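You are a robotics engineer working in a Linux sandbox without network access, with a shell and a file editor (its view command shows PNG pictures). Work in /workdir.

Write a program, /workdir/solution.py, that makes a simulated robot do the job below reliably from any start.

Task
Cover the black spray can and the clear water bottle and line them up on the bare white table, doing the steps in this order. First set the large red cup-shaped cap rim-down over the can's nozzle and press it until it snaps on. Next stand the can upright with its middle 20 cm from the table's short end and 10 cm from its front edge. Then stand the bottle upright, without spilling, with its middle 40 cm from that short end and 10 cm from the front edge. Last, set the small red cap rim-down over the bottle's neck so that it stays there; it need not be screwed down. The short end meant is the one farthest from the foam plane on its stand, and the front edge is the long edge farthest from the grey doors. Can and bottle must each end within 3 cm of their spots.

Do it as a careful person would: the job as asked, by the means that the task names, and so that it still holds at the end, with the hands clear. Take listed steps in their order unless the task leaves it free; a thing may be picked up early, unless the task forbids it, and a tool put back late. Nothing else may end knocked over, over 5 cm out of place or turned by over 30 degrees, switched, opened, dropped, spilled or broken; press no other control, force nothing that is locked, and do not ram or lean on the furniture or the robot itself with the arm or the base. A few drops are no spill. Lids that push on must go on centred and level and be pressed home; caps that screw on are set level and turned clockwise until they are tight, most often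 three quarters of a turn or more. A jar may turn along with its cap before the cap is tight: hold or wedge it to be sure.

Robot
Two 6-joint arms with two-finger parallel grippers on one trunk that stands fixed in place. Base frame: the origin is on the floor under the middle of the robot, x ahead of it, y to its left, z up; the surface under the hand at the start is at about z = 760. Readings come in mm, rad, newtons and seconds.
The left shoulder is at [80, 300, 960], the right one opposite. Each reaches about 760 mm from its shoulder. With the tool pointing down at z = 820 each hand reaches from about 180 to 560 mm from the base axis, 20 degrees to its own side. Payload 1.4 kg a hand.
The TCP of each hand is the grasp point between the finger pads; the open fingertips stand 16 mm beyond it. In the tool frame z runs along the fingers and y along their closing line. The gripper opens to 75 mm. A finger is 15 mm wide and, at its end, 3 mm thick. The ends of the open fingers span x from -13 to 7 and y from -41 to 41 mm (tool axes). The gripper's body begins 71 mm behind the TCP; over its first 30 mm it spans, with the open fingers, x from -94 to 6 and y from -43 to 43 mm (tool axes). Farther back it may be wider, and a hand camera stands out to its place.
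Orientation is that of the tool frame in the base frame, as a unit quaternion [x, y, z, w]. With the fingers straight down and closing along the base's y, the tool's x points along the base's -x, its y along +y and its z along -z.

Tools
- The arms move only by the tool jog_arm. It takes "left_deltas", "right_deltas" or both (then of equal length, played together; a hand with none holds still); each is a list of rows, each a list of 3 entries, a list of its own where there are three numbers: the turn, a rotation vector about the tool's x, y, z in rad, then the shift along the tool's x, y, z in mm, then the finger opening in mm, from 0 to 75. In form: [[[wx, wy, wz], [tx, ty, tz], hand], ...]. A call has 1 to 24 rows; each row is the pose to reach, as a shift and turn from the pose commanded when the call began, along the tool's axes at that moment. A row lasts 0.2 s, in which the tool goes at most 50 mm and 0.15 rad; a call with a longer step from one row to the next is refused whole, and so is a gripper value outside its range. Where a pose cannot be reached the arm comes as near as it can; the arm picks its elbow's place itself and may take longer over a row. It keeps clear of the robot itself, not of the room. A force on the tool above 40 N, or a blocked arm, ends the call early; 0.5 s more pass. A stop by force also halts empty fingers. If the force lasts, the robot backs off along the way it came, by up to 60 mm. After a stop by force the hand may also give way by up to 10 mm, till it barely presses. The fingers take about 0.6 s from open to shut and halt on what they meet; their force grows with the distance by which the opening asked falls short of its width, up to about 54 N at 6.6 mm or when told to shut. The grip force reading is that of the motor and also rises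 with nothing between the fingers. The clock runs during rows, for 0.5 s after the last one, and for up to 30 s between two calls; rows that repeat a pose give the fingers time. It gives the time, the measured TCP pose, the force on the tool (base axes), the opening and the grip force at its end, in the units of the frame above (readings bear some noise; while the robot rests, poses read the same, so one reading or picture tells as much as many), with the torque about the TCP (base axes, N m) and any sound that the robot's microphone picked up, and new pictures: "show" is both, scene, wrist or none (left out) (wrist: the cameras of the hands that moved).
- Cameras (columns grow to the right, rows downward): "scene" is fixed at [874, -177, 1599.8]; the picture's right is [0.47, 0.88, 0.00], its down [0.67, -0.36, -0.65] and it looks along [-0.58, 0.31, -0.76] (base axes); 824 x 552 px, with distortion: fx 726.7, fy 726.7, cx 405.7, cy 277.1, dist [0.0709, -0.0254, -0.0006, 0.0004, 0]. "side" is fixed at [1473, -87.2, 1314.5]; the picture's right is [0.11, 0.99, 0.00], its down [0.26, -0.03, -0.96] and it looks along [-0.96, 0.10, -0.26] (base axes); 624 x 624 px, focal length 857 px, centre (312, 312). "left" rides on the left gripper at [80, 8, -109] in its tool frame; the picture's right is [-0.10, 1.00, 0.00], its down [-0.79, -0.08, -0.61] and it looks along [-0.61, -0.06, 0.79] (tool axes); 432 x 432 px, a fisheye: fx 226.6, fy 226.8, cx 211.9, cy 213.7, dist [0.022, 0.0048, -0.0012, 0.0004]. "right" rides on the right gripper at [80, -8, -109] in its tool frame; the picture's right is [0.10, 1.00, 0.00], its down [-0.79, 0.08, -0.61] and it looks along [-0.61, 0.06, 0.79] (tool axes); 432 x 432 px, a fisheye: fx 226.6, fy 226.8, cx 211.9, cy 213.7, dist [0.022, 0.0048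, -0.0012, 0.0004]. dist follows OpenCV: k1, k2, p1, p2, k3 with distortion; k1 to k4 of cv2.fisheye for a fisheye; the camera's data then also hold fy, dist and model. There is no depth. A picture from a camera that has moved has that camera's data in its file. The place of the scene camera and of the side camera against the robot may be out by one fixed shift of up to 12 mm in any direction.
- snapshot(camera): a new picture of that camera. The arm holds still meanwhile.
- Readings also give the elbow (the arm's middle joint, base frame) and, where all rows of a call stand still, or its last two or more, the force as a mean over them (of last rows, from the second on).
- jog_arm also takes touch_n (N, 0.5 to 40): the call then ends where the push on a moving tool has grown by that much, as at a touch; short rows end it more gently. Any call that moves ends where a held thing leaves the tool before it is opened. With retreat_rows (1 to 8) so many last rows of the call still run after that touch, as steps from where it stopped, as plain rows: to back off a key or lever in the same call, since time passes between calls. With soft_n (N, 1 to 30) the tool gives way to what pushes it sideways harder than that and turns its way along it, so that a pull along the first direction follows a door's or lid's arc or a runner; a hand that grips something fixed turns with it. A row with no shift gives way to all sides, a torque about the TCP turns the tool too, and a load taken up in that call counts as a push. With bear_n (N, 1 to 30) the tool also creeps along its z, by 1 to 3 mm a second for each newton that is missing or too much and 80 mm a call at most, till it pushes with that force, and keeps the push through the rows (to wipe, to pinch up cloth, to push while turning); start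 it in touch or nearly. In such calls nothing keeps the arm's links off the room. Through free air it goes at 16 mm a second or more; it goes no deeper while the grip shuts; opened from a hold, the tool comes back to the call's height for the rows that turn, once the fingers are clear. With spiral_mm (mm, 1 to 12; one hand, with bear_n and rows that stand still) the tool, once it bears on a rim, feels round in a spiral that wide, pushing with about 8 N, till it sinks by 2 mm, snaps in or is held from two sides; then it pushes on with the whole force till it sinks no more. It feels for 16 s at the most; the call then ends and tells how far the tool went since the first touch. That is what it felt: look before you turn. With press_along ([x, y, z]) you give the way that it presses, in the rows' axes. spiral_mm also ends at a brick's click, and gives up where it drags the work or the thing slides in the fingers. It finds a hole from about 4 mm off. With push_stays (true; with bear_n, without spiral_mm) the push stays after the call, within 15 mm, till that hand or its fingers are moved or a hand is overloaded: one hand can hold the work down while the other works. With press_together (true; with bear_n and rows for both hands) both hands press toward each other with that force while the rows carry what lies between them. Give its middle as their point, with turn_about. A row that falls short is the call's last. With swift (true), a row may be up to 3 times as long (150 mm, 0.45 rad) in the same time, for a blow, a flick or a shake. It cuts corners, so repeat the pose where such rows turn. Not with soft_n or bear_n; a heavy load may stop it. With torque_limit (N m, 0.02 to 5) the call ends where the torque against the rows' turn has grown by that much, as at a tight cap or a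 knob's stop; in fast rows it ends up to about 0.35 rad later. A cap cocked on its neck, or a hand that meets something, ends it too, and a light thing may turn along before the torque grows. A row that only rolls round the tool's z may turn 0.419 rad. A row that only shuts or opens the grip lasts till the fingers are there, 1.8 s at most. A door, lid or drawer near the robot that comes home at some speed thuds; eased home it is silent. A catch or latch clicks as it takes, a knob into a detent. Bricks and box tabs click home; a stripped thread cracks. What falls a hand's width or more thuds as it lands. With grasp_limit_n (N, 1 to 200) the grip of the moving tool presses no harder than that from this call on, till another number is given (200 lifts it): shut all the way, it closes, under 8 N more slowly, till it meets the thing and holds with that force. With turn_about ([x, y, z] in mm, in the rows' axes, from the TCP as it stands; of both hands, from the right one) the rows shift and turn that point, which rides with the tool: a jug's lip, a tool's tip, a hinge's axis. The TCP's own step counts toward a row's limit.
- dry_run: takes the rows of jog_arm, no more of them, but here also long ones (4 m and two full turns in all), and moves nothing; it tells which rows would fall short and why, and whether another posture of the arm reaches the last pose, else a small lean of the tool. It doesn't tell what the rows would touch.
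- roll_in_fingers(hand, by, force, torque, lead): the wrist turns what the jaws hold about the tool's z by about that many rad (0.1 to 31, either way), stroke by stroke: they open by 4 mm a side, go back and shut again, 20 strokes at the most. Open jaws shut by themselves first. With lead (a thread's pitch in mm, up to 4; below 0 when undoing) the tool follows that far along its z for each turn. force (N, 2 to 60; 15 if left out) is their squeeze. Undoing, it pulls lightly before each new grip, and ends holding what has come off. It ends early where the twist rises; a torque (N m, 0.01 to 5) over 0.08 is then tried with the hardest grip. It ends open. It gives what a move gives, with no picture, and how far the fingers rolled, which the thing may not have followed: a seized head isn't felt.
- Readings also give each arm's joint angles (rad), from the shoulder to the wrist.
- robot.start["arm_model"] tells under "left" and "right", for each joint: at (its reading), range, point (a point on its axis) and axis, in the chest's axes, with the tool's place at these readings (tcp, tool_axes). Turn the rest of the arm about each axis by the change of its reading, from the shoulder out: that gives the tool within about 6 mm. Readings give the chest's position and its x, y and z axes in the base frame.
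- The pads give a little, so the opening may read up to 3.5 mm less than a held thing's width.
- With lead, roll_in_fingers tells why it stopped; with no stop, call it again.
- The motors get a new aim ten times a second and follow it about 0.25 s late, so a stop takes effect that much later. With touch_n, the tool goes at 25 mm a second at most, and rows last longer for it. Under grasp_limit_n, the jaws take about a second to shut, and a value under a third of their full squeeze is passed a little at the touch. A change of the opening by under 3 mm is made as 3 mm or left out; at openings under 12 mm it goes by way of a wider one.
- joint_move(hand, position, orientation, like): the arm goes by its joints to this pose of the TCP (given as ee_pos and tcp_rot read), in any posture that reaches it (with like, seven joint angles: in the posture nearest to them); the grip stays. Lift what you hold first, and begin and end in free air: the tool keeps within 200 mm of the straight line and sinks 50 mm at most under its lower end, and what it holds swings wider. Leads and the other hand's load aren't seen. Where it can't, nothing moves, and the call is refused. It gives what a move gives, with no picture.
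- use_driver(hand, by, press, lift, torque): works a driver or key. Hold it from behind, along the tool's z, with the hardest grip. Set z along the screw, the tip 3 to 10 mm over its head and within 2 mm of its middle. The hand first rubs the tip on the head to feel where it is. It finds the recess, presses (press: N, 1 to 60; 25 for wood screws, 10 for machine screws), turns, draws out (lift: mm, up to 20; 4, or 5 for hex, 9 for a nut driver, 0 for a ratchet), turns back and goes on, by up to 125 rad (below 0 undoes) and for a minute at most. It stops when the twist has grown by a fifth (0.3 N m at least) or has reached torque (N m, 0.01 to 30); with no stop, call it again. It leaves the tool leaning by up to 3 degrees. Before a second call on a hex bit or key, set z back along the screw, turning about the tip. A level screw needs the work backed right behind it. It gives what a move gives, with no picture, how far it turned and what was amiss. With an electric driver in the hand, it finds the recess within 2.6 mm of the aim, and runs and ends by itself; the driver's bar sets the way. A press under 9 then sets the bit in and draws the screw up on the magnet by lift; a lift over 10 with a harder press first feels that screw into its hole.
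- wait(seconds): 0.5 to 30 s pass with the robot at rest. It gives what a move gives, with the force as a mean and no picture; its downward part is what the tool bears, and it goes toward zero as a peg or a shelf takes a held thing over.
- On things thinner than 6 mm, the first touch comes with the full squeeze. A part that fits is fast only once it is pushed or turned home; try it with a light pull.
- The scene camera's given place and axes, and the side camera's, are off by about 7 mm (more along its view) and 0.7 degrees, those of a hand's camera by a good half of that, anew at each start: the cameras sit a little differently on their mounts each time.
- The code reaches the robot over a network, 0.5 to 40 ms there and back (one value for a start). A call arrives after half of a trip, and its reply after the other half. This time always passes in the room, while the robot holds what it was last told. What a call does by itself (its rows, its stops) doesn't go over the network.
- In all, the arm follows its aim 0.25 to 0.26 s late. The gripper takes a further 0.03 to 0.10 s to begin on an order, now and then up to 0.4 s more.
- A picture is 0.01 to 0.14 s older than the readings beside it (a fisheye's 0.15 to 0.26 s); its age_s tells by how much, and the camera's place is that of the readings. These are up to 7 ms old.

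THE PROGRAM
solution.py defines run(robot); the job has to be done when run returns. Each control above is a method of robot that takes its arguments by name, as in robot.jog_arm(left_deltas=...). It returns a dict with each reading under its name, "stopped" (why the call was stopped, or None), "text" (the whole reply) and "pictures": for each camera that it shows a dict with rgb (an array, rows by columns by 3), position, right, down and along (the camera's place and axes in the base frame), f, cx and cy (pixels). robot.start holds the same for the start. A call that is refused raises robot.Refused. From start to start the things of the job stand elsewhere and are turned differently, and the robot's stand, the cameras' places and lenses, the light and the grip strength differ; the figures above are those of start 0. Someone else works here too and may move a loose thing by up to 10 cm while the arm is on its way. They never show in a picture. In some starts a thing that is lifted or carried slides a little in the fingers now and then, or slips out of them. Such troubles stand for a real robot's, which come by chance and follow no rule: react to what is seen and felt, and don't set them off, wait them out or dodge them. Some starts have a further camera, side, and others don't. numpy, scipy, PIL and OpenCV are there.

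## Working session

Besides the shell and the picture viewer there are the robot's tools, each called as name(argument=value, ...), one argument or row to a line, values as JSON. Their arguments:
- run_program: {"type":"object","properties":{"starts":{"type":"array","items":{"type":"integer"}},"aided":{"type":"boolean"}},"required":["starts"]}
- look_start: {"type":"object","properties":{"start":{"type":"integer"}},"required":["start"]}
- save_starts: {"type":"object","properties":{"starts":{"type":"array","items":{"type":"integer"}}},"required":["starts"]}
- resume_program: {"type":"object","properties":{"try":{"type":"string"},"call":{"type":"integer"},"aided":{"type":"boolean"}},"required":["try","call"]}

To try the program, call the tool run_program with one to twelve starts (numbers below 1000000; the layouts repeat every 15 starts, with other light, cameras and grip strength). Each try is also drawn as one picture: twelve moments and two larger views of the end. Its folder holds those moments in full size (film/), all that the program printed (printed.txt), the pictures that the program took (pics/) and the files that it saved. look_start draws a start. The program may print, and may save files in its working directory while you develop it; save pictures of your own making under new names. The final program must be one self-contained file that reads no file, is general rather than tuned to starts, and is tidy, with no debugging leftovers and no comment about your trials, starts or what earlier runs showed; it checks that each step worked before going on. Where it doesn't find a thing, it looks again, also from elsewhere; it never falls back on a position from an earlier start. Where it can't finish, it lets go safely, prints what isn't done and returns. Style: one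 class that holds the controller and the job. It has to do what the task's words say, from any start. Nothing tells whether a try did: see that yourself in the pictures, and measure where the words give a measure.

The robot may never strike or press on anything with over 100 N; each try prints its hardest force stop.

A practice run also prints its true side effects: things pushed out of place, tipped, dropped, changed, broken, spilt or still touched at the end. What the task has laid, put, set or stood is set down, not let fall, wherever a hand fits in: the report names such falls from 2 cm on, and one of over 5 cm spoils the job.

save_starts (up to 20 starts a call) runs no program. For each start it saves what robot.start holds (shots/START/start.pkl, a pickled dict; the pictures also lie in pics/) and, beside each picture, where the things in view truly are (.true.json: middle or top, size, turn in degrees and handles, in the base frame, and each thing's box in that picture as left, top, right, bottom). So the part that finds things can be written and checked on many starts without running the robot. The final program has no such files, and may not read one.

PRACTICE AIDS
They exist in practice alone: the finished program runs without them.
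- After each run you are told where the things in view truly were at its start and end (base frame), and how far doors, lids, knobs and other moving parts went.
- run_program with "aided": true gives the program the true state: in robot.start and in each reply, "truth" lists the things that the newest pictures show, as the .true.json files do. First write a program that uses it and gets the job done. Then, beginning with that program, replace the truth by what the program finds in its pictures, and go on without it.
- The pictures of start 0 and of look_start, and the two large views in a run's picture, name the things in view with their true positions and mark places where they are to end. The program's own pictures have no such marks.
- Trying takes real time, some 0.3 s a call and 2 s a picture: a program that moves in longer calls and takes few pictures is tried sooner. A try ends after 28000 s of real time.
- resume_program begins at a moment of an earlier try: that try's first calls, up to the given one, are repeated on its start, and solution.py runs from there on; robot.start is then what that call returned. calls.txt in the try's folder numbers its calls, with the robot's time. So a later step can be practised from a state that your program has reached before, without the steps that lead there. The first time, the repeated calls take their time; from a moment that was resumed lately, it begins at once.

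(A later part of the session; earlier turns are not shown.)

```bash
cd /workdir && cat src/c_vision.py src/d_estimate.py
```

```text
# ------------------------------------------------------------------------------------------ pictures

def make_view(name, picture):
    """A white-balanced picture as colour layers (for edges) and masks (for searching), with its lens."""
    rgb = picture["rgb"].astype(np.float32)
    light = rgb.mean(2)
    grey = rgb.max(2) - rgb.min(2) < 0.35 * light + 1
    white_level = np.percentile(light[grey], 85)
    grey &= (rgb.max(2) < 250) | (light <= light[grey].min())
    white = np.median(rgb[grey & (light >= np.percentile(light[grey], 60))], axis=0) + 1e-3
    r, g, b = np.moveaxis(rgb * (white.mean() / white), 2, 0)
    light = (r + g + b) / 3
    layers = dict(red=r - 1.6 * g + 0.6 * b, teal=(g + b) / 2 - r, dark=-light, light=light)
    masks = dict(red=np.clip(layers["red"] / (0.4 * light + 10), 0, 1),
                 teal=np.clip(layers["teal"] / (0.35 * light + 10), 0, 1),
                 dark=-1.5 * np.log(light + 8), light=np.clip(3 * light / white_level, 1, 2.4))
    return Bag(name=name, layers=layers, masks=masks, white=white_level, size=np.array(light.shape[::-1]),
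               focal=np.array([picture["f"], picture.get("fy", picture["f"])]),
               centre=np.array([picture["cx"], picture["cy"]]), dist=picture.get("dist"),
               fisheye=picture.get("model") == "fisheye")


def camera_axes(picture):
    return Rotation.from_matrix(np.array([picture["right"], picture["down"], picture["along"]]).T).as_matrix()


def project(view, points):
    """Pixels, and which of them lie in the picture."""
    x, y, z = np.moveaxis((points - view.position) @ view.axes, -1, 0)
    k = view.dist
    if view.fisheye:
        radius = np.hypot(x, y) + 1e-9
        angle = np.arctan2(radius, z)
        scale = angle * np.polyval([*k[::-1], 1], angle ** 2) / radius
        a, b, valid = x * scale, y * scale, angle < 1.03
    else:
        a, b = x / np.maximum(z, 1), y / np.maximum(z, 1)
        r2 = a * a + b * b
        valid = (z > 1) & (r2 < 1.2)
        if k is not None:
            gain = np.polyval([k[4], k[1], k[0], 1], r2)
            a, b = (a * gain + 2 * k[2] * a * b + k[3] * (r2 + 2 * a * a),
                    b * gain + 2 * k[3] * a * b + k[2] * (r2 + 2 * b * b))
    pixels = np.stack([a, b], -1) * view.focal + view.centre
    return pixels, valid & (pixels > 4).all(-1) & (pixels < view.size - 5).all(-1)


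def sample(image, pixels):
    places = pixels.reshape(-1, pixels.shape[-2], 2).astype(np.float32)
    values = cv2.remap(image, places, None, cv2.INTER_LINEAR, borderMode=cv2.BORDER_REPLICATE)
    return values.reshape(pixels.shape[:-1])


def round_outline(parts, eye, focal):
    """Pieces (points, outward normals, colour) of a round thing's outline as seen from the eye, in its own axes."""
    toward = unit(eye * [1, 1, 0])
    across, distance = np.cross(UP, toward), max(length(eye[:2]), 1)
    pieces = []
    for kind, colour, radius, a, b in parts:
        limb = np.arccos(min(radius / distance, 0.98))
        scale = focal / length(eye - a * UP)
        if kind == "side":
            count = int(np.clip((b - a) * scale * distance / length(eye - a * UP) / 2.5, 1, 20))
            heights = a + (b - a) * (np.arange(count) + 0.5) / count
            for sign in (1, -1):
                normal = np.cos(limb) * toward + sign * np.sin(limb) * across
                pieces.append((radius * normal + heights[:, None] * UP, np.tile(normal, (count, 1)), colour))
            continue
        sign = 1 if kind in ("top", "upper") else -1
        is_end = kind in ("top", "bottom")
        middle, half = (np.pi, np.pi - limb) if is_end and sign * (eye[2] - a) > 0 else (0, limb)
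        count = int(np.clip(2 * half * radius * scale / 3, 5, 40))
        angles = middle + half * ((np.arange(count) + 0.5) * 2 / count - 1) * (1 if is_end else 0.88)
        radial = np.cos(angles)[:, None] * toward + np.sin(angles)[:, None] * across
        points = (radius - b) * radial + (a - sign * b) * UP
        normals = unit(np.cross(points - eye, np.cross(UP, radial)))
        normals *= np.where(normals[:, 2:] * sign > 0, 1, -1)
        pieces.append((points + b * normals, normals, colour))
    return pieces


def line_outline(start, end, count, outward, eye):
    points = start + (end - start) * ((np.arange(count) + 0.5) / count)[:, None]
    normals = unit(np.cross(points - eye, end - start))
    return points, normals * np.where(normals @ outward > 0, 1, -1)[:, None]


def edge_outline(edge, eye):
    start, end = (np.array([-EDGE_ROUNDING, sign * edge.half_length, -EDGE_ROUNDING]) for sign in (-1, 1))
    points, normals = line_outline(start, end, edge.half_length // 6, np.array([1, 0, 0]), eye)
    return [(points + EDGE_ROUNDING * normals, normals, "light")]


def finger_outline(opening, eye):
    pieces = []
    for side, (index, line) in product((1, -1), enumerate(FINGER_LINES + [0, opening / 2, 0])):
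        outward = np.array([0, side if index else -side, 0])
        pieces.append((*line_outline(*line * [1, side, 1], 7, outward, eye), "dark"))
    return pieces


def best_overlay(view, model, spread):
    """Slide an outline over the picture as far as its uncertainty allows: (score, change of pose)."""
    root = np.linalg.cholesky(spread + 1e-10 * np.eye(6))
    motion = model.motion @ root
    across = np.einsum("ni,nij->nj", model.normals, motion)
    _, strengths, directions = np.linalg.svd(across / np.sqrt(len(across)), full_matrices=False)
    steps = [np.linspace(-3, 3, 2 * min(int(2.5 * strength), 25) + 1) * (strength >= 0.4) for strength in strengths[:2]]
    trials = np.array(list(product(*steps))) @ directions[:2]
    pixels = model.pixels + np.einsum("nij,tj->tni", motion, trials)
    scores = np.zeros(len(trials))
    for colour in set(model.colours):
        mine = model.colours == colour
        inside, outside = (sample(view.masks[colour], pixels[:, mine] + step * model.normals[mine])
                           for step in (-1.8, 1.8))
        scores += np.clip(inside - outside, 0, 0.6).sum(1) / 0.6 / len(across)
    best = np.argmax(scores - 0.01 * (trials ** 2).sum(1))
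    return scores[best], root @ trials[best]


def find_edges(view, model, reach):
    """For each point of an outline: how many pixels out its edge lies, and whether there is one."""
    steps = np.arange(-reach - 3, reach + 3.01, 0.5)
    places = steps[6:-6]
    offsets, found = np.zeros(len(model.pixels)), np.zeros(len(model.pixels), bool)
    for colour in set(model.colours):
        mine = model.colours == colour
        normals = model.normals[mine, None]
        line = model.pixels[mine, None] + steps[:, None] * normals
        along = normals[..., ::-1] * [1, -1]
        value, light = (np.mean([sample(view.layers[layer], line + k * along) for k in (-1, 0, 1)], 0)
                        for layer in (colour, "light"))
        drop = (value[:, :-4] + value[:, 1:-3] - value[:, 3:-1] - value[:, 4:])[:, 4:-4] / 2
        rows = np.arange(len(drop))
        peak = np.argmax(drop * (1 - 0.3 * (places / reach) ** 2), 1)
        for _ in range(2):
            peak = np.clip(peak, 1, len(places) - 2)
            peak = peak + np.argmax([drop[rows, peak + k] for k in (-1, 0, 1)], 0) - 1
        inner = (peak > 0) & (peak < len(places) - 1)
        peak = np.clip(peak, 1, len(places) - 2)
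        before, top, after = (drop[rows, peak + k] for k in (-1, 0, 1))
        offsets[mine] = places[peak] + 0.25 * np.clip((before - after) / np.minimum(before - 2 * top + after, -1e-6), -1, 1)
        inside, outside = value[rows, peak + 3], value[rows, peak + 10]
        light_in, light_out = light[rows, peak + 3], light[rows, peak + 10]
        sharp = {"red": (inside > 0.2 * light_in + 4) & (outside < 0.55 * inside),
                 "teal": (inside > 0.15 * light_in + 4) & (outside < 0.7 * inside),
                 "dark": light_in < 0.72 * light_out,
                 "light": (light_out < 0.8 * light_in) & (light_in > 0.5 * view.white)}[colour]
        found[mine] = sharp & inner & (top > 4)
    return offsets, found


class Job:
    """The controller, with what it knows of the scene, and the steps of the job.

    A step that goes wrong raises RuntimeError; the hands are then cleared, and the job goes on
    from what the cameras show.
    """

    def __init__(self, robot):
        self.robot = robot
        self.things = dict(THINGS)
        self.located = set()  # the things and edges that have a place
        self.seen = set()  # those that the latest pictures showed
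        self.views = []
        self.state, self.covariance = np.zeros(0), np.zeros((0, 0))
        self.frames, self.arms = {}, {}
        for name in [*THINGS, *EDGES]:
            self.add_frame(name, None, np.zeros(3), np.eye(3), np.zeros(6))
        for hand in HANDS:
            self.add_arm(hand, robot.start)
        self.cameras = [name for name in ("scene", "side", *HANDS) if name in robot.start["pictures"]]
        for name in self.cameras:
            self.add_camera(name, robot.start["pictures"][name])
        for hand, arm in self.arms.items():
            # In the starting posture the fingertips lie close to where they are read.
            position, _, jacobian = self.frame(hand + " base")
            _, _, at_tool = self.frame(hand)
            at_tool[:, self.frames[hand].slots] = 0
            sagged = forward(arm, arm.q + self.joint_errors(arm, arm.q, 0))[0]
            self.correct(at_tool[:3] / 2, (position - sagged) / 2)

    # ------------------------------------------------------------------ the filter and its frames

    def add_states(self, mean, sigma):
        slots = np.arange(len(sigma)) + len(self.state)
        self.state = np.r_[self.state, mean]
        self.covariance = np.pad(self.covariance, (0, len(sigma)))
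        self.covariance[slots, slots] = np.square(sigma)
        return slots

    def add_frame(self, name, parent, position, axes, sigma):
        """A frame's six states are its shift and turn from this place, along its own axes."""
        self.frames[name] = Bag(parent=parent, position=position, axes=axes, slots=self.add_states(np.zeros(6), sigma))

    def add_arm(self, hand, start):
        arm = self.arms[hand] = arm_geometry(start["arm_model"][hand], np.array(start["chest position"]))
        self.read_arm(hand, start)
        arm.home, arm.aim, arm.trim, arm.load = arm.read[0], arm.q, np.zeros(6), 0.0
        arm.command, arm.pose, arm.opening, arm.held = arm.read, as_pose(*arm.read), arm.width, None
        arm.offsets = self.add_states(np.zeros(6), np.array([0.3, 0.45, 0.6, 2.3, 1.5, 2.8]) * DEG)
        arm.flex = self.add_states(np.array([0.04, 0.045, 0.03, 0.28, 0.28, 0.28]) * DEG,
                                   np.array([0.01, 0.015, 0.03, 0.15, 0.15, 0.15]) * DEG)
        self.add_frame(hand + " base", None, arm.home, spin(1, -0.85 * DEG), pose_sigma(20, 0.25))
        self.add_frame(hand, hand + " base", np.array([1.2, 0, -5.0]), np.eye(3), HAND_WANDER)

    def add_camera(self, name, picture):
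        position, axes = np.array(picture["position"], float), camera_axes(picture)
        if name in HANDS:
            tcp, tool = self.arms[name].read
            self.add_frame(name + " camera", name, (position - tcp) @ tool, tool.T @ axes, pose_sigma((2, 2.3, 5.5), 0.35))
        else:
            self.add_frame(name + " camera", None, position, axes, pose_sigma((7, 7, 10), 0.6))

    def read_arm(self, hand, reply):
        arm = self.arms[hand]
        arm.read = np.array(reply[hand + "_ee_pos"], float), Rotation.from_quat(reply[hand + "_tcp_rot"]).as_matrix()
        arm.q, arm.width = inverse(arm, *arm.read), reply[hand + "_grip_width"]

    def joint_errors(self, arm, q, load):
        return self.state[arm.offsets] + self.state[arm.flex] * weight_torques(arm, q, load)

    def placement(self, name):
        """A frame's position and axes in its parent."""
        frame = self.frames[name]
        change = self.state[frame.slots]
        return frame.position + frame.axes @ change[:3], frame.axes @ rotation(change[3:])

    def frame(self, name):
        """A frame's true position and axes, and how these shift and turn with the states."""
        if name is None:
            return np.zeros(3), np.eye(3), np.zeros((6, len(self.state)))
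        frame = self.frames[name]
        position, axes, jacobian = self.frame(frame.parent)
        if name in HANDS:
            arm = self.arms[name]
            tcp, tool, points, joint_axes = forward(arm, arm.q + self.joint_errors(arm, arm.q, arm.load))
            per_joint = np.vstack([axes @ np.cross(joint_axes, tcp - points).T, axes @ joint_axes.T])
            lever = axes @ (tcp - arm.home)
            position, axes, jacobian = position + lever, axes @ tool, shifted_jacobian(jacobian, lever)
            jacobian[:, arm.offsets] += per_joint
            jacobian[:, arm.flex] += per_joint * weight_torques(arm, arm.q, arm.load)
        shift, turn = self.placement(name)
        jacobian = shifted_jacobian(jacobian, axes @ shift)
        jacobian[:, frame.slots] += np.kron(np.eye(2), axes @ frame.axes)
        return position + axes @ shift, axes @ turn, jacobian

    def foot(self, name):
        return self.frame(name)[0]

    def set_place(self, name, parent, position, axes, sigma):
        """Forget where a thing was. The place is in the base frame; the thing then rides on the parent."""
        origin, parent_axes, _ = self.frame(parent)
        frame = self.frames[name]
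        frame.parent, frame.position, frame.axes = parent, (position - origin) @ parent_axes, parent_axes.T @ axes
        self.state[frame.slots] = 0
        self.covariance[frame.slots] = self.covariance[:, frame.slots] = 0
        self.loosen(name, sigma)
        self.located.add(name)

    def loosen(self, name, sigma):
        slots = self.frames[name].slots
        self.covariance[slots, slots] += np.square(sigma)

    def correct(self, jacobian, innovation):
        """The Kalman update for measurements of unit variance."""
        spread = jacobian @ self.covariance
        gain = np.linalg.solve(spread @ jacobian.T + np.eye(len(innovation)), spread).T
        self.state = self.state + gain @ innovation
        self.covariance = self.covariance - (gain @ spread + spread.T @ gain.T) / 2

    def let_wander(self, hand, travelled):
        """The part of a hand's error that the model misses changes as the hand moves."""
        slots, kept = self.frames[hand].slots, np.exp(-travelled / 150)
        self.state[slots] *= kept
        self.covariance[slots] *= kept
        self.covariance[:, slots] *= kept
        self.loosen(hand, HAND_WANDER * np.sqrt(1 - kept ** 2))

    # ------------------------------------------------------------------------------------- seeing

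    def aim_view(self, view):
        """Give a view its camera's present place and all that can hide something from it."""
        view.position, view.axes, view.jacobian = self.frame(view.name + " camera")
        view.hands = {}
        for hand, arm in self.arms.items():
            position, axes, _ = self.frame(hand)
            centres, radii = arm_spheres(arm, inverse(arm, position, axes), arm.width)
            first = FINGER_COUNT + (len(HAND_SPHERES) if hand == view.name else 4)
            view.hands[hand] = position, axes, hand_solids(arm.width), centres[first:], radii[first:]
        view.feet = {name: self.foot(name) for name in self.things if name in self.located}

    def in_sight(self, view, name, points):
        hidden = np.zeros(len(points), bool)
        for hand, (position, axes, solids, centres, radii) in view.hands.items():
            if hand != name:
                hidden |= behind_spheres(view.position, points, centres, radii)
                for planes in solids:
                    hidden |= behind_solid((view.position - position) @ axes, (points - position) @ axes, planes, 1.0)
        for other, foot in view.feet.items():
            if other != name and length(foot - view.feet.get(name, foot + 100)[:3] * [1, 1, 0] - foot[2] * UP) > 25:
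                for radius, top in self.things[other].body:
                    hidden |= behind_cylinder(view.position, points, foot, radius, top)
        return ~hidden

    def outline(self, view, name, position, axes):
        """The visible part of an outline in pixels, and how it moves as the thing shifts and turns."""
        eye = (view.position - position) @ axes
        if name in HANDS:
            pieces = finger_outline(self.arms[name].width, eye)
        elif name in EDGES:
            pieces = edge_outline(EDGES[name], eye)
        else:
            pieces = round_outline(self.things[name].outline, eye, view.focal[0])
        arms, normals = (np.vstack([piece[i] for piece in pieces]) @ axes.T for i in (0, 1))
        numbers = np.repeat(np.arange(len(pieces)), [len(piece[0]) for piece in pieces])
        pixels, visible = project(view, position + arms)
        visible[visible] = self.in_sight(view, name, position + arms[visible])
        if visible.sum() < 8:
            return None
        arms, normals, numbers, pixels = arms[visible], normals[visible], numbers[visible], pixels[visible]
        per_mm = np.moveaxis(project(view, position + arms + 0.1 * np.eye(3)[:, None])[0] - pixels, 0, 2) / 0.1
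        along = np.einsum("nij,nj->ni", per_mm, np.cross(normals, position + arms - view.position))
        across, outward = unit(along[:, ::-1] * [1, -1]), np.einsum("nij,nj->ni", per_mm, normals)
        scale = (across * outward).sum(1)
        return Bag(pixels=pixels, normals=across * np.sign(scale)[:, None], scale=np.abs(scale), numbers=numbers,
                   motion=np.concatenate([per_mm, np.cross(arms[:, None], per_mm)], 2), share=visible.mean(),
                   colours=np.array([piece[2] for piece in pieces])[numbers])

    def slack(self, name):
        """How far something may have gone unnoticed, along its own axes."""
        if name in HANDS:
            return pose_sigma(0.5, 0.1)
        if name in EDGES:
            return np.array([4, 0.1, 0.5, 1e-4, 1e-4, 0.5 * DEG])
        if self.frames[name].parent is None and self.foot(name)[2] < TABLE_Z + 10:
            return pose_sigma((4, 4, 0.3), 0.05)
        return pose_sigma(3, 3)

    def fit(self, view, name, position, axes, spread):
        """Fit an outline to a picture, from this pose and as far as its spread against the camera allows."""
        model = self.outline(view, name, position, axes)
        if model is None:
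            return None
        score, change = best_overlay(view, model, spread)
        result = Bag(share=model.share, quality=0.0, hits=0)
        prior = np.linalg.inv(spread + 1e-10 * np.eye(6))
        for reach in (5, 3, 2, 2):
            result.position, result.axes = position + change[:3], rotation(change[3:]) @ axes
            model = self.outline(view, name, result.position, result.axes)
            if model is None or score < 0.2:
                return result
            offsets, found = find_edges(view, model, reach)
            slopes, step = np.einsum("ni,nij->nj", model.normals, model.motion), np.zeros(6)
            for width in (1, 0.5, 0.3, 0.25, 0.25):
                weights = 3 * found / (1 + ((offsets - slopes @ step) / (width * reach)) ** 2) ** 2
                step = np.linalg.solve((slopes.T * weights) @ slopes + prior, (slopes.T * weights) @ offsets - prior @ change)
            change = change + step
        good = found & (np.abs(offsets - slopes @ step) < (1.5 if name in EDGES else 0.9))
        by_colour = [good[model.colours == c].mean() for c in set(model.colours) if (model.colours == c).sum() >= 6]
        result.quality, result.hits = min([good.mean()] + [share + 0.35 for share in by_colour]), good.sum()
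        if result.hits >= 8:
            # Each piece of an outline has an error of its own, on top of that of each point.
            together = 0.12 + (2.0 if name in EDGES else 0.1) * model.scale[good]
            noise = ((model.numbers[good, None] == model.numbers[good]) * np.outer(together, together)
                     + 0.08 ** 2 * model.normals[good] @ model.normals[good].T
                     + (1.5 if name in EDGES else 0.35) ** 2 * np.eye(result.hits))
            basis, result.slopes = np.linalg.qr(np.linalg.solve(np.linalg.cholesky(noise), slopes[good]))
            result.offsets = basis.T @ np.linalg.solve(np.linalg.cholesky(noise), offsets[good])
        return result

    def absorb(self, view, name, fit):
        """Update the filter with a fit. What disagrees with it has moved, so its place is loosened."""
        state = self.state
        for last in (False, False, True):
            position, axes, jacobian = self.frame(name)
            eye, eye_axes, eye_jacobian = self.frame(view.name + " camera")
            back = view.axes @ eye_axes.T
            gap = np.r_[fit.position - view.position - back @ (position - eye), rotation_vector(fit.axes @ axes.T @ back.T)]
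            slopes = fit.slopes @ np.kron(np.eye(2), back) @ (jacobian - shifted_jacobian(eye_jacobian, position - eye))
            innovation = fit.offsets + fit.slopes @ gap + slopes @ (self.state - state)
            weighted = np.linalg.solve(slopes @ self.covariance @ slopes.T + np.eye(6), innovation)
            if last:
                self.state = state
                self.correct(slopes, innovation)
            elif innovation @ weighted > 25 and name not in HANDS:
                self.loosen(name, self.slack(name))
            else:
                self.state = state + self.covariance @ slopes.T @ weighted

    def track(self, view, name):
        """Look for something where it should be: True if it is there, False if not, None if out of sight."""
        self.aim_view(view)
        position, axes, jacobian = self.frame(name)
        relative = jacobian - shifted_jacobian(view.jacobian, position - view.position)
        slack = np.kron(np.eye(2), axes) * self.slack(name)
        fit = self.fit(view, name, position, axes, relative @ self.covariance @ relative.T + slack @ slack.T)
        if fit is not None and fit.quality >= 0.6 and fit.hits >= 10:
            self.absorb(view, name, fit)
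            return True
        return False if fit is not None and fit.share > 0.45 else None

    def likely_places(self, view, name):
        """Places at which something may be, going by the colours of one picture."""
        if name in EDGES:
            return [np.r_[xy, TABLE_Z] for xy in np.linspace(*EDGES[name].between, 9)]
        colour, radius, height = self.things[name].mark
        feet = np.array(list(product(range(120, 900, 7), range(-480, 480, 7), [TABLE_Z])))
        pixels, visible = project(view, feet + radius * unit((view.position - feet) * [1, 1, 0]) + height * UP)
        feet = feet[visible & (sample(view.masks[colour], pixels[None])[0] > 0.55)]
        _, cell, counts = np.unique(feet // 45, axis=0, return_inverse=True, return_counts=True)
        return [feet[cell.ravel() == i].mean(0) for i in np.argsort(-counts)[:40]]

    def find(self, name, views):
        """Search the whole table, and take the place on which the pictures agree best."""
        axes = spin(2, EDGES[name].outward) if name in EDGES else np.eye(3)
        sigma = np.array([15, 0.1, 0.5, 1e-4, 1e-4, 1.2 * DEG]) if name in EDGES else pose_sigma((15, 15, 0.3), 0.05)
        own = np.kron(np.eye(2), axes) * sigma

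        def spread(view, position):
            camera = shifted_jacobian(view.jacobian, position - view.position)
            return camera @ self.covariance @ camera.T + own @ own.T

        def support(view, position):
            fit = self.fit(view, name, position, axes, spread(view, position))
            return 0 if fit is None else fit.share * np.sqrt(fit.hits + 10) * (fit.quality - 0.45)

        places = []
        for view in views:
            self.aim_view(view)
            view.feet.pop(name, None)
            models = [(self.outline(view, name, place, axes), place) for place in self.likely_places(view, name)]
            ranked = sorted(((best_overlay(view, model, spread(view, place))[0] * model.share ** 0.3, tuple(place))
                             for model, place in models if model is not None), reverse=True)
            for _, place in ranked[:4]:
                fit = self.fit(view, name, np.array(place), axes, spread(view, np.array(place)))
                if fit.quality >= 0.65 and fit.hits >= 12 and (name in EDGES or self.is_vacant(name, fit.position, -8)):
                    places.append(np.r_[fit.position[:2], TABLE_Z])
        places = [place for i, place in enumerate(places) if all(length(place - other) > 10 for other in places[:i])]
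        scores = [sum(support(view, place) for view in views) for place in places]
        if not places or max(scores) < 0.5:
            return False
        self.set_place(name, None, places[np.argmax(scores)], axes, sigma)
        return any([self.track(view, name) for view in views])

    def is_vacant(self, name, foot, margin):
        return all(length((foot - place)[:2]) > self.things[name].body[0][0] + self.things[other].body[0][0] + margin
                   for other, place in self.layout().items() if other != name and place[2] < TABLE_Z + 30)

    def layout(self):
        return {name: self.foot(name) for name in self.things if name in self.located and self.frames[name].parent is None}

    def study(self, pictures, survey=False):
        """Follow all things in new pictures, and search for those that are not where they were."""
        views = self.views = [make_view(name, picture) for name, picture in pictures.items()]
        for view in views:
            if survey and view.name in HANDS:
                self.track(view, view.name)
        names = [*self.things, *EDGES] if survey else list(self.things)
        missing = [name for name in names if name not in self.located]
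        self.seen = set()
        for name in [name for name in names if name in self.located]:
            self.loosen(name, self.slack(name) / 40)
            results = [self.track(view, name) for view in views]
            if True not in results and False in results and self.frames[name].parent is not None:
                self.loosen(name, pose_sigma(6, 6))
                results = [self.track(view, name) for view in views]
            if True in results:
                self.seen.add(name)
            elif False in results and self.frames[name].parent is None:
                missing.append(name)
        self.seen.update(name for name in missing if self.find(name, views))

    def look(self, *cameras, survey=False):
        pictures = {}
        for camera in cameras or self.cameras:
            pictures.update(self.robot.snapshot(camera=camera)["pictures"])
        self.study(pictures, survey)
```

```bash
cd /workdir && cat src/e_motion.py
```

```text
    # ------------------------------------------------------------------------------------- moving

    def joints_for(self, hand, poses, load):
        """The joint readings at which the hand truly has these poses."""
        arm = self.arms[hand]
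        base, base_axes, _ = self.frame(hand + " base")
        shift, turn = self.placement(hand)
        axes = tool_axes(poses) @ turn.T
        q = inverse(arm, (poses[..., :3] - axes @ shift - base) @ base_axes + arm.home, base_axes.T @ axes)
        return q - self.joint_errors(arm, q, load)

    def bearable(self, arm, q, load):
        """The load, cut down to what can be fed forward in this posture."""
        most = MAX_OFFSET / compliance(arm, q)
        return np.clip(load, -most, np.where(most > 0, most * 0.92, 0))

    def take_readings(self, reply):
        for hand, arm in self.arms.items():
            before = as_pose(*arm.read)
            self.read_arm(hand, reply)
            self.let_wander(hand, pose_distance(as_pose(*arm.read), before))

    def take_charge(self, hand):
        """Command the pose that the hand has, so that the commanded pose is known."""
        arm = self.arms[hand]
        arm.command, arm.aim, arm.trim, arm.load = arm.read, arm.q, np.zeros(6), 0.0
        arm.pose = as_pose(*self.frame(hand)[:2])
        self.take_readings(self.robot.joint_move(hand=hand, position=arm.read[0].tolist(),
                                                 orientation=Rotation.from_matrix(arm.read[1]).as_quat().tolist()))

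    def send(self, hand, commands, **options):
        """Play these joint commands, one a row, and let the arm come to rest. Returns what was heard."""
        arm, heard = self.arms[hand], ""
        positions, axes, _, _ = forward(arm, np.vstack([commands, commands[-1], commands[-1]]))
        for first in range(0, len(positions), 24):
            origin, origin_axes = arm.command
            part = list(zip(positions[first:first + 24], axes[first:first + 24]))
            rows = [[rotation_vector(origin_axes.T @ turn).tolist(), ((place - origin) @ origin_axes).tolist(), arm.opening]
                    for place, turn in part]
            reply = self.robot.jog_arm(**{hand + "_deltas": rows}, **options)
            arm.command, heard = part[-1], heard + str(reply.get("heard") or "")
            self.take_readings(reply)
            if reply["stopped"]:
                self.take_charge(hand)
                raise RuntimeError(f"the {hand} arm was stopped: {reply['stopped']}")
        return heard

    def glide(self, hand, pose, load=None, speed=180):
        """Go straight to a pose, easing in and out, while the load changes to this one."""
        arm = self.arms[hand]
        load = arm.load if load is None else load
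        start = self.joints_for(hand, arm.pose, arm.load)
        span = max(pose_distance(pose, arm.pose) + 400 * np.abs(arm.aim - start).max(),
                   abs(load - arm.load) * compliance(arm, start))
        share = np.linspace(0, 1, int(1.5 * span / speed / ROW_TIME) + 2)[1:]
        share = share ** 2 * (3 - 2 * share)
        loads = arm.load + share * (load - arm.load)
        aims = self.joints_for(hand, arm.pose + share[:, None] * (pose - arm.pose), loads)
        aims += (1 - share[:, None]) * (arm.aim - start)
        if joint_room(arm, aims).min() < min(0, joint_room(arm, arm.aim)):
            raise RuntimeError(f"the {hand} arm cannot reach")
        trims = []
        for step in np.diff(aims, axis=0, prepend=[arm.aim]):
            # Friction holds each joint back, so its command leads it in the way that it goes.
            arm.trim = arm.trim + (np.sign(step) * FRICTION_LAG - arm.trim) * (1 - np.exp(-np.abs(step) / 0.03))
            trims.append(arm.trim)
        loads = self.bearable(arm, aims, loads)
        arm.pose, arm.aim, arm.load = pose, aims[-1], float(loads[-1])
        return self.send(hand, aims + trims + loads[:, None] * levers(arm, aims) / STIFFNESS)

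    def set_fingers(self, hand, opening, **options):
        arm = self.arms[hand]
        arm.opening = opening
        self.send(hand, (arm.aim + arm.trim + arm.load * levers(arm, arm.aim) / STIFFNESS)[None], **options)

    def felt_load(self, hand):
        """The downward force on the hand, going by how far the joints trail their commands."""
        arm = self.arms[hand]
        torques, per_newton = STIFFNESS * (arm.aim - arm.q), levers(arm, arm.q)
        weights = per_newton / (STIFFNESS * FRICTION_LAG) ** 2
        return arm.load + (weights @ torques) / (weights @ per_newton)

    def settle(self, hand, pose, tolerance, speed=120, weigh=False):
        """Go to a pose and correct until the hand is there. Returns how far off it stays."""
        arm = self.arms[hand]
        self.glide(hand, pose, speed=speed)
        for _ in range(7):
            miss = length(self.foot(hand) - pose[:3])
            if miss < tolerance:
                break
            load = self.felt_load(hand) if weigh else arm.load
            left_over = arm.aim - arm.q - (load - arm.load) * levers(arm, arm.q) / STIFFNESS
            arm.trim = np.clip(arm.trim + 0.7 * left_over, -4 * FRICTION_LAG, 4 * FRICTION_LAG)
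            self.glide(hand, pose, load, speed)
        return length(self.foot(hand) - pose[:3])

    # ----------------------------------------------------------------------------------- planning

    def corner(self):
        """The table's corner, and the ways from it along the short end and along the front edge."""
        (front, front_axes, _), (end, end_axes, _) = (self.frame(name) for name in EDGES)
        inward = -np.array([front_axes[:2, 0], end_axes[:2, 0]])
        return np.linalg.solve(inward, [inward[0] @ front[:2], inward[1] @ end[:2]]), np.linalg.inv(inward).T

    def on_table(self, from_front, from_end):
        corner, ways = self.corner()
        return np.r_[corner + from_front * ways[0] + from_end * ways[1], TABLE_Z]

    def gaps(self, hand, poses, opening, layout, held=None, touching=()):
        """The room (mm) round the arm at each pose. Fingers and a held thing may meet what is `touching`."""
        arm, axes = self.arms[hand], tool_axes(poses)
        centres, radii = arm_spheres(arm, inverse(arm, poses[..., :3], axes), opening)
        x, y, z = np.moveaxis(centres, -1, 0)
        in_hand = slice(0, FINGER_COUNT + len(HAND_SPHERES))
        end = self.foot("short end")[1] if "short end" in self.located else arm.base[1] * (1 if hand == "left" else -1) + 50
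        gaps = [(z - radii - TABLE_Z)[..., FINGER_COUNT:] * 2, end + WORK_AREA[0] - y - radii,
                np.maximum(y - end - WORK_AREA[1], z - TABLE_Z - 160) - radii,
                (np.maximum(x - arm.base[0] - 60, z - arm.base[2] + 30) - radii)[..., in_hand],
                length(centres[..., in_hand.stop - 1, None, :] - centres[..., -4:, :]) - 80]
        for name, foot in layout.items():
            for radius, top in self.things[name].body:
                aside, above = np.hypot(x - foot[0], y - foot[1]) - radius, z - foot[2] - top
                gap = np.hypot(aside.clip(0), above.clip(0)) + np.maximum(aside, above).clip(max=0) - radii
                gaps.append(gap[..., FINGER_COUNT if name in touching else 0:])
                if held and name not in touching:
                    depth, height = self.things[held].grip
                    low = poses[..., :3] + depth * axes[..., 2] - height * UP
                    aside = length((low - foot)[..., :2]) - radius - self.things[held].body[0][0]
                    gaps.append(np.maximum(aside, low[..., 2] - foot[2] - top)[..., None])
        other = self.arms[other_hand(hand)]
        others, other_radii = arm_spheres(other, inverse(other, other.pose[:3], tool_axes(other.pose)), other.width)
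        gaps.append((length(centres[..., None, :] - others[::2]) - other_radii[::2] - 15).min(-1) - radii)
        return np.concatenate(gaps, -1).min(-1)

    def reaches(self, hand, poses, load, room=0.05):
        arm = self.arms[hand]
        q = self.joints_for(hand, poses, load)
        loaded = q + self.bearable(arm, q, load)[..., None] * levers(arm, q) / STIFFNESS
        return np.minimum(joint_room(arm, q), joint_room(arm, loaded) + room / 2) > room

    def bearing(self, hand, position):
        offset = position - self.arms[hand].base
        return np.arctan2(offset[..., 1], offset[..., 0])

    def route(self, hand, start, goal, opening, layout, held=None, level=False):
        """Poses that lead to the goal with room to spare, or None. A level route keeps its height."""
        vias = []
        if level:
            moves = list(product(range(-160, 161, 80), range(-160, 161, 80), [0]))
        else:
            moves = list(product((0, -80, -160), [0], (60, 130, 200, 270, 330)))
        for share, move in product((0, 0.5, 1), moves):
            via = start + share * (goal - start)
            via[:3] += move
            via[3] += self.bearing(hand, via[:3]) - np.dot([1 - share, share], self.bearing(hand, np.array([start, goal])[:, :3]))
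            vias.append(via)
        nodes = np.array([start, goal, *[via for via in vias if via[2] < TABLE_Z + 400]])
        load = self.things[held].weight if held else 0.0
        room = self.gaps(hand, nodes, opening, layout, held)
        usable = (room > 12) & self.reaches(hand, nodes, load) | (np.arange(len(nodes)) < 2)
        nodes, least = nodes[usable], np.minimum(room[usable] - 2, 10)
        cost = 1.3 * pose_distance(nodes[:, None], nodes) + 60
        checked = set()
        while True:
            total, previous = dijkstra(cost, indices=0, return_predecessors=True)
            if total[1] > 1e5:
                return None
            path = [1]
            while path[0] != 0:
                path.insert(0, previous[path[0]])
            legs = [leg for leg in zip(path, path[1:]) if leg not in checked]
            if not legs:
                return nodes[path[1:]]
            for i, j in legs:
                span = pose_distance(nodes[i], nodes[j])
                line = np.linspace(nodes[i], nodes[j], int(span / 14) + 3)
                room = self.gaps(hand, line, opening, layout, held)
                passable = room.min() > min(least[i], least[j]) and self.reaches(hand, line[1:], load, 0.015).all()
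                cost[i, j] = cost[j, i] = span * np.mean(1.3 + (45 / room.clip(6)) ** 2) + 60 if passable else 1e6
                checked |= {(i, j), (j, i)}

    def travel(self, hand, goal, opening=None):
        arm = self.arms[hand]
        arm.opening = arm.opening if opening is None else opening
        route = self.route(hand, arm.pose, goal, arm.width if arm.held else max(arm.width, arm.opening), self.layout(), arm.held)
        if route is None:
            raise RuntimeError(f"no free way for the {hand} hand")
        for pose in route:
            self.glide(hand, pose, speed=130 if arm.held else 190)
            self.check_grip(hand)

    def rest_pose(self, hand, pitch=35, inward=12):
        turn = -inward * DEG if hand == "left" else inward * DEG
        place = self.arms[hand].base[:2] + 250 * np.array([np.cos(turn), np.sin(turn)])
        return np.r_[place, TABLE_Z + 330, turn, 0, pitch * DEG]

    def park(self, hand):
        if pose_distance(self.arms[hand].pose, self.rest_pose(hand)) > 1:
            self.travel(hand, self.rest_pose(hand))

    def rate_holds(self, hand, name, foot, layout, load, rise, support=None):
        """Poses, by pitch and heading, that hold a thing standing at this place, and what each one costs."""
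        thing = self.things[name]
        lowest, best, highest = thing.pitches
        pitch, swing = np.meshgrid(np.arange(lowest, highest + 1, 5), np.arange(-60, 61, 15), indexing="ij")
        poses = np.zeros(pitch.shape + (6,))
        poses[..., :3], poses[..., 3], poses[..., 5] = foot + thing.grip[1] * UP, self.bearing(hand, foot) + swing * DEG, pitch * DEG
        poses = backed_off(poses, thing.grip[0])
        way_in = np.array([backed_off(poses, distance) for distance in (0, APPROACH / 2, APPROACH)])
        way_up = np.array([poses, raised(poses, rise)])
        others = {other: place for other, place in layout.items() if other != name}
        room = np.minimum(self.gaps(hand, way_in, thing.opening, {**others, name: foot}, None, (name, support)).min(0),
                          self.gaps(hand, way_up, thing.widths[1], others, name, (support,)).min(0) + 4)
        arm = self.arms[hand]
        q = self.joints_for(hand, poses, load)
        strain = abs(load) * compliance(arm, q) / MAX_OFFSET
        usable = ((room > 8) & (strain < (1 if load < 0 else 1.3)) & self.reaches(hand, way_in, 0.0).all(0)
                  & self.reaches(hand, poses, load) & self.reaches(hand, way_up[1], thing.weight))
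        cost = ((20 / room.clip(5)) ** 2 + (swing / 40) ** 2 + ((pitch - best) / 25) ** 2 + 2 * strain ** 2
                + (0.1 / joint_room(arm, q).clip(0.02)) ** 2)
        return poses, np.where(usable, cost, np.inf)

    def plan(self, name, layout, goal, load, rise, support=None):
        """The hand and the poses with which to take a thing and to put it at the goal, or None."""
        thing, options = self.things[name], []
        for hand in HANDS:
            picks, pick_costs = self.rate_holds(hand, name, layout[name], layout, thing.weight, LIFT)
            puts, put_costs = self.rate_holds(hand, name, goal, layout, load, rise, support)
            for row, (i, j) in enumerate(zip(pick_costs.argmin(1), put_costs.argmin(1))):
                options.append(Bag(name=name, hand=hand, pick=picks[row, i], put=puts[row, j], start=layout[name], goal=goal,
                                   cost=pick_costs[row, i] + put_costs[row, j]))
        others = {other: place for other, place in layout.items() if other != name}
        for option in sorted(options, key=lambda option: option.cost)[:5]:
            if np.isfinite(option.cost) and (support or self.route(option.hand, raised(option.pick, LIFT), raised(option.put, LIFT),
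                                                                   thing.widths[1], others, name, name in SPOTS) is not None):
                return option
        return None

    def plan_move(self, name, layout, goal):
        return self.plan(name, layout, goal, self.things[name].weight, LIFT)

    def plan_big_cap(self, layout):
        return self.plan("big cap", layout, layout["can"] + BIG_CAP_SEAT * UP, -PRESS, CAN_TOP - BIG_CAP_SEAT + 25, "can")

    def plan_small_cap(self, layout):
        return self.plan("small cap", layout, layout["bottle"] + SMALL_CAP_SEAT * UP, -2.0, BOTTLE_TOP - SMALL_CAP_SEAT + 25, "bottle")

    def clutter(self, foot):
        """The sharpest step in brightness that the latest pictures show on the table round a place."""
        points = foot + np.array(list(product(range(-48, 49, 4), range(-48, 49, 4), [0])))
        steps = [0.0]
        for view in self.views:
            pixels, visible = project(view, points)
            if visible.all() and self.in_sight(view, None, points).all():
                patch = sample(view.layers["light"], pixels.reshape(25, 25, 2))
                steps.append(np.abs(patch - cv2.GaussianBlur(patch, (0, 0), 2)).max() / view.white)
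        return max(steps)

    def spare_places(self, name):
        """Bare places on the table that are none of the job's spots, the nearest and roomiest first."""
        layout, spots = self.layout(), [self.on_table(*spot) for spot in SPOTS.values()]
        places = [self.on_table(a, b) for a, b in product(range(60, 380, 40), range(80, 740, 40))]

        def cost(place):
            room = min(length((place - foot)[:2]) for other, foot in layout.items() if other != name)
            reach = min(length((place - arm.base)[:2]) for arm in self.arms.values())
            return (0.3 * length((place - self.foot(name))[:2]) - min(room, 170) + abs(reach - 390)
                    + 2000 * max(self.clutter(place) - 0.04, 0))

        return sorted((place for place in places if self.is_vacant(name, place, 30)
                       and min(length(place - spot) for spot in spots) > 85), key=cost)
```

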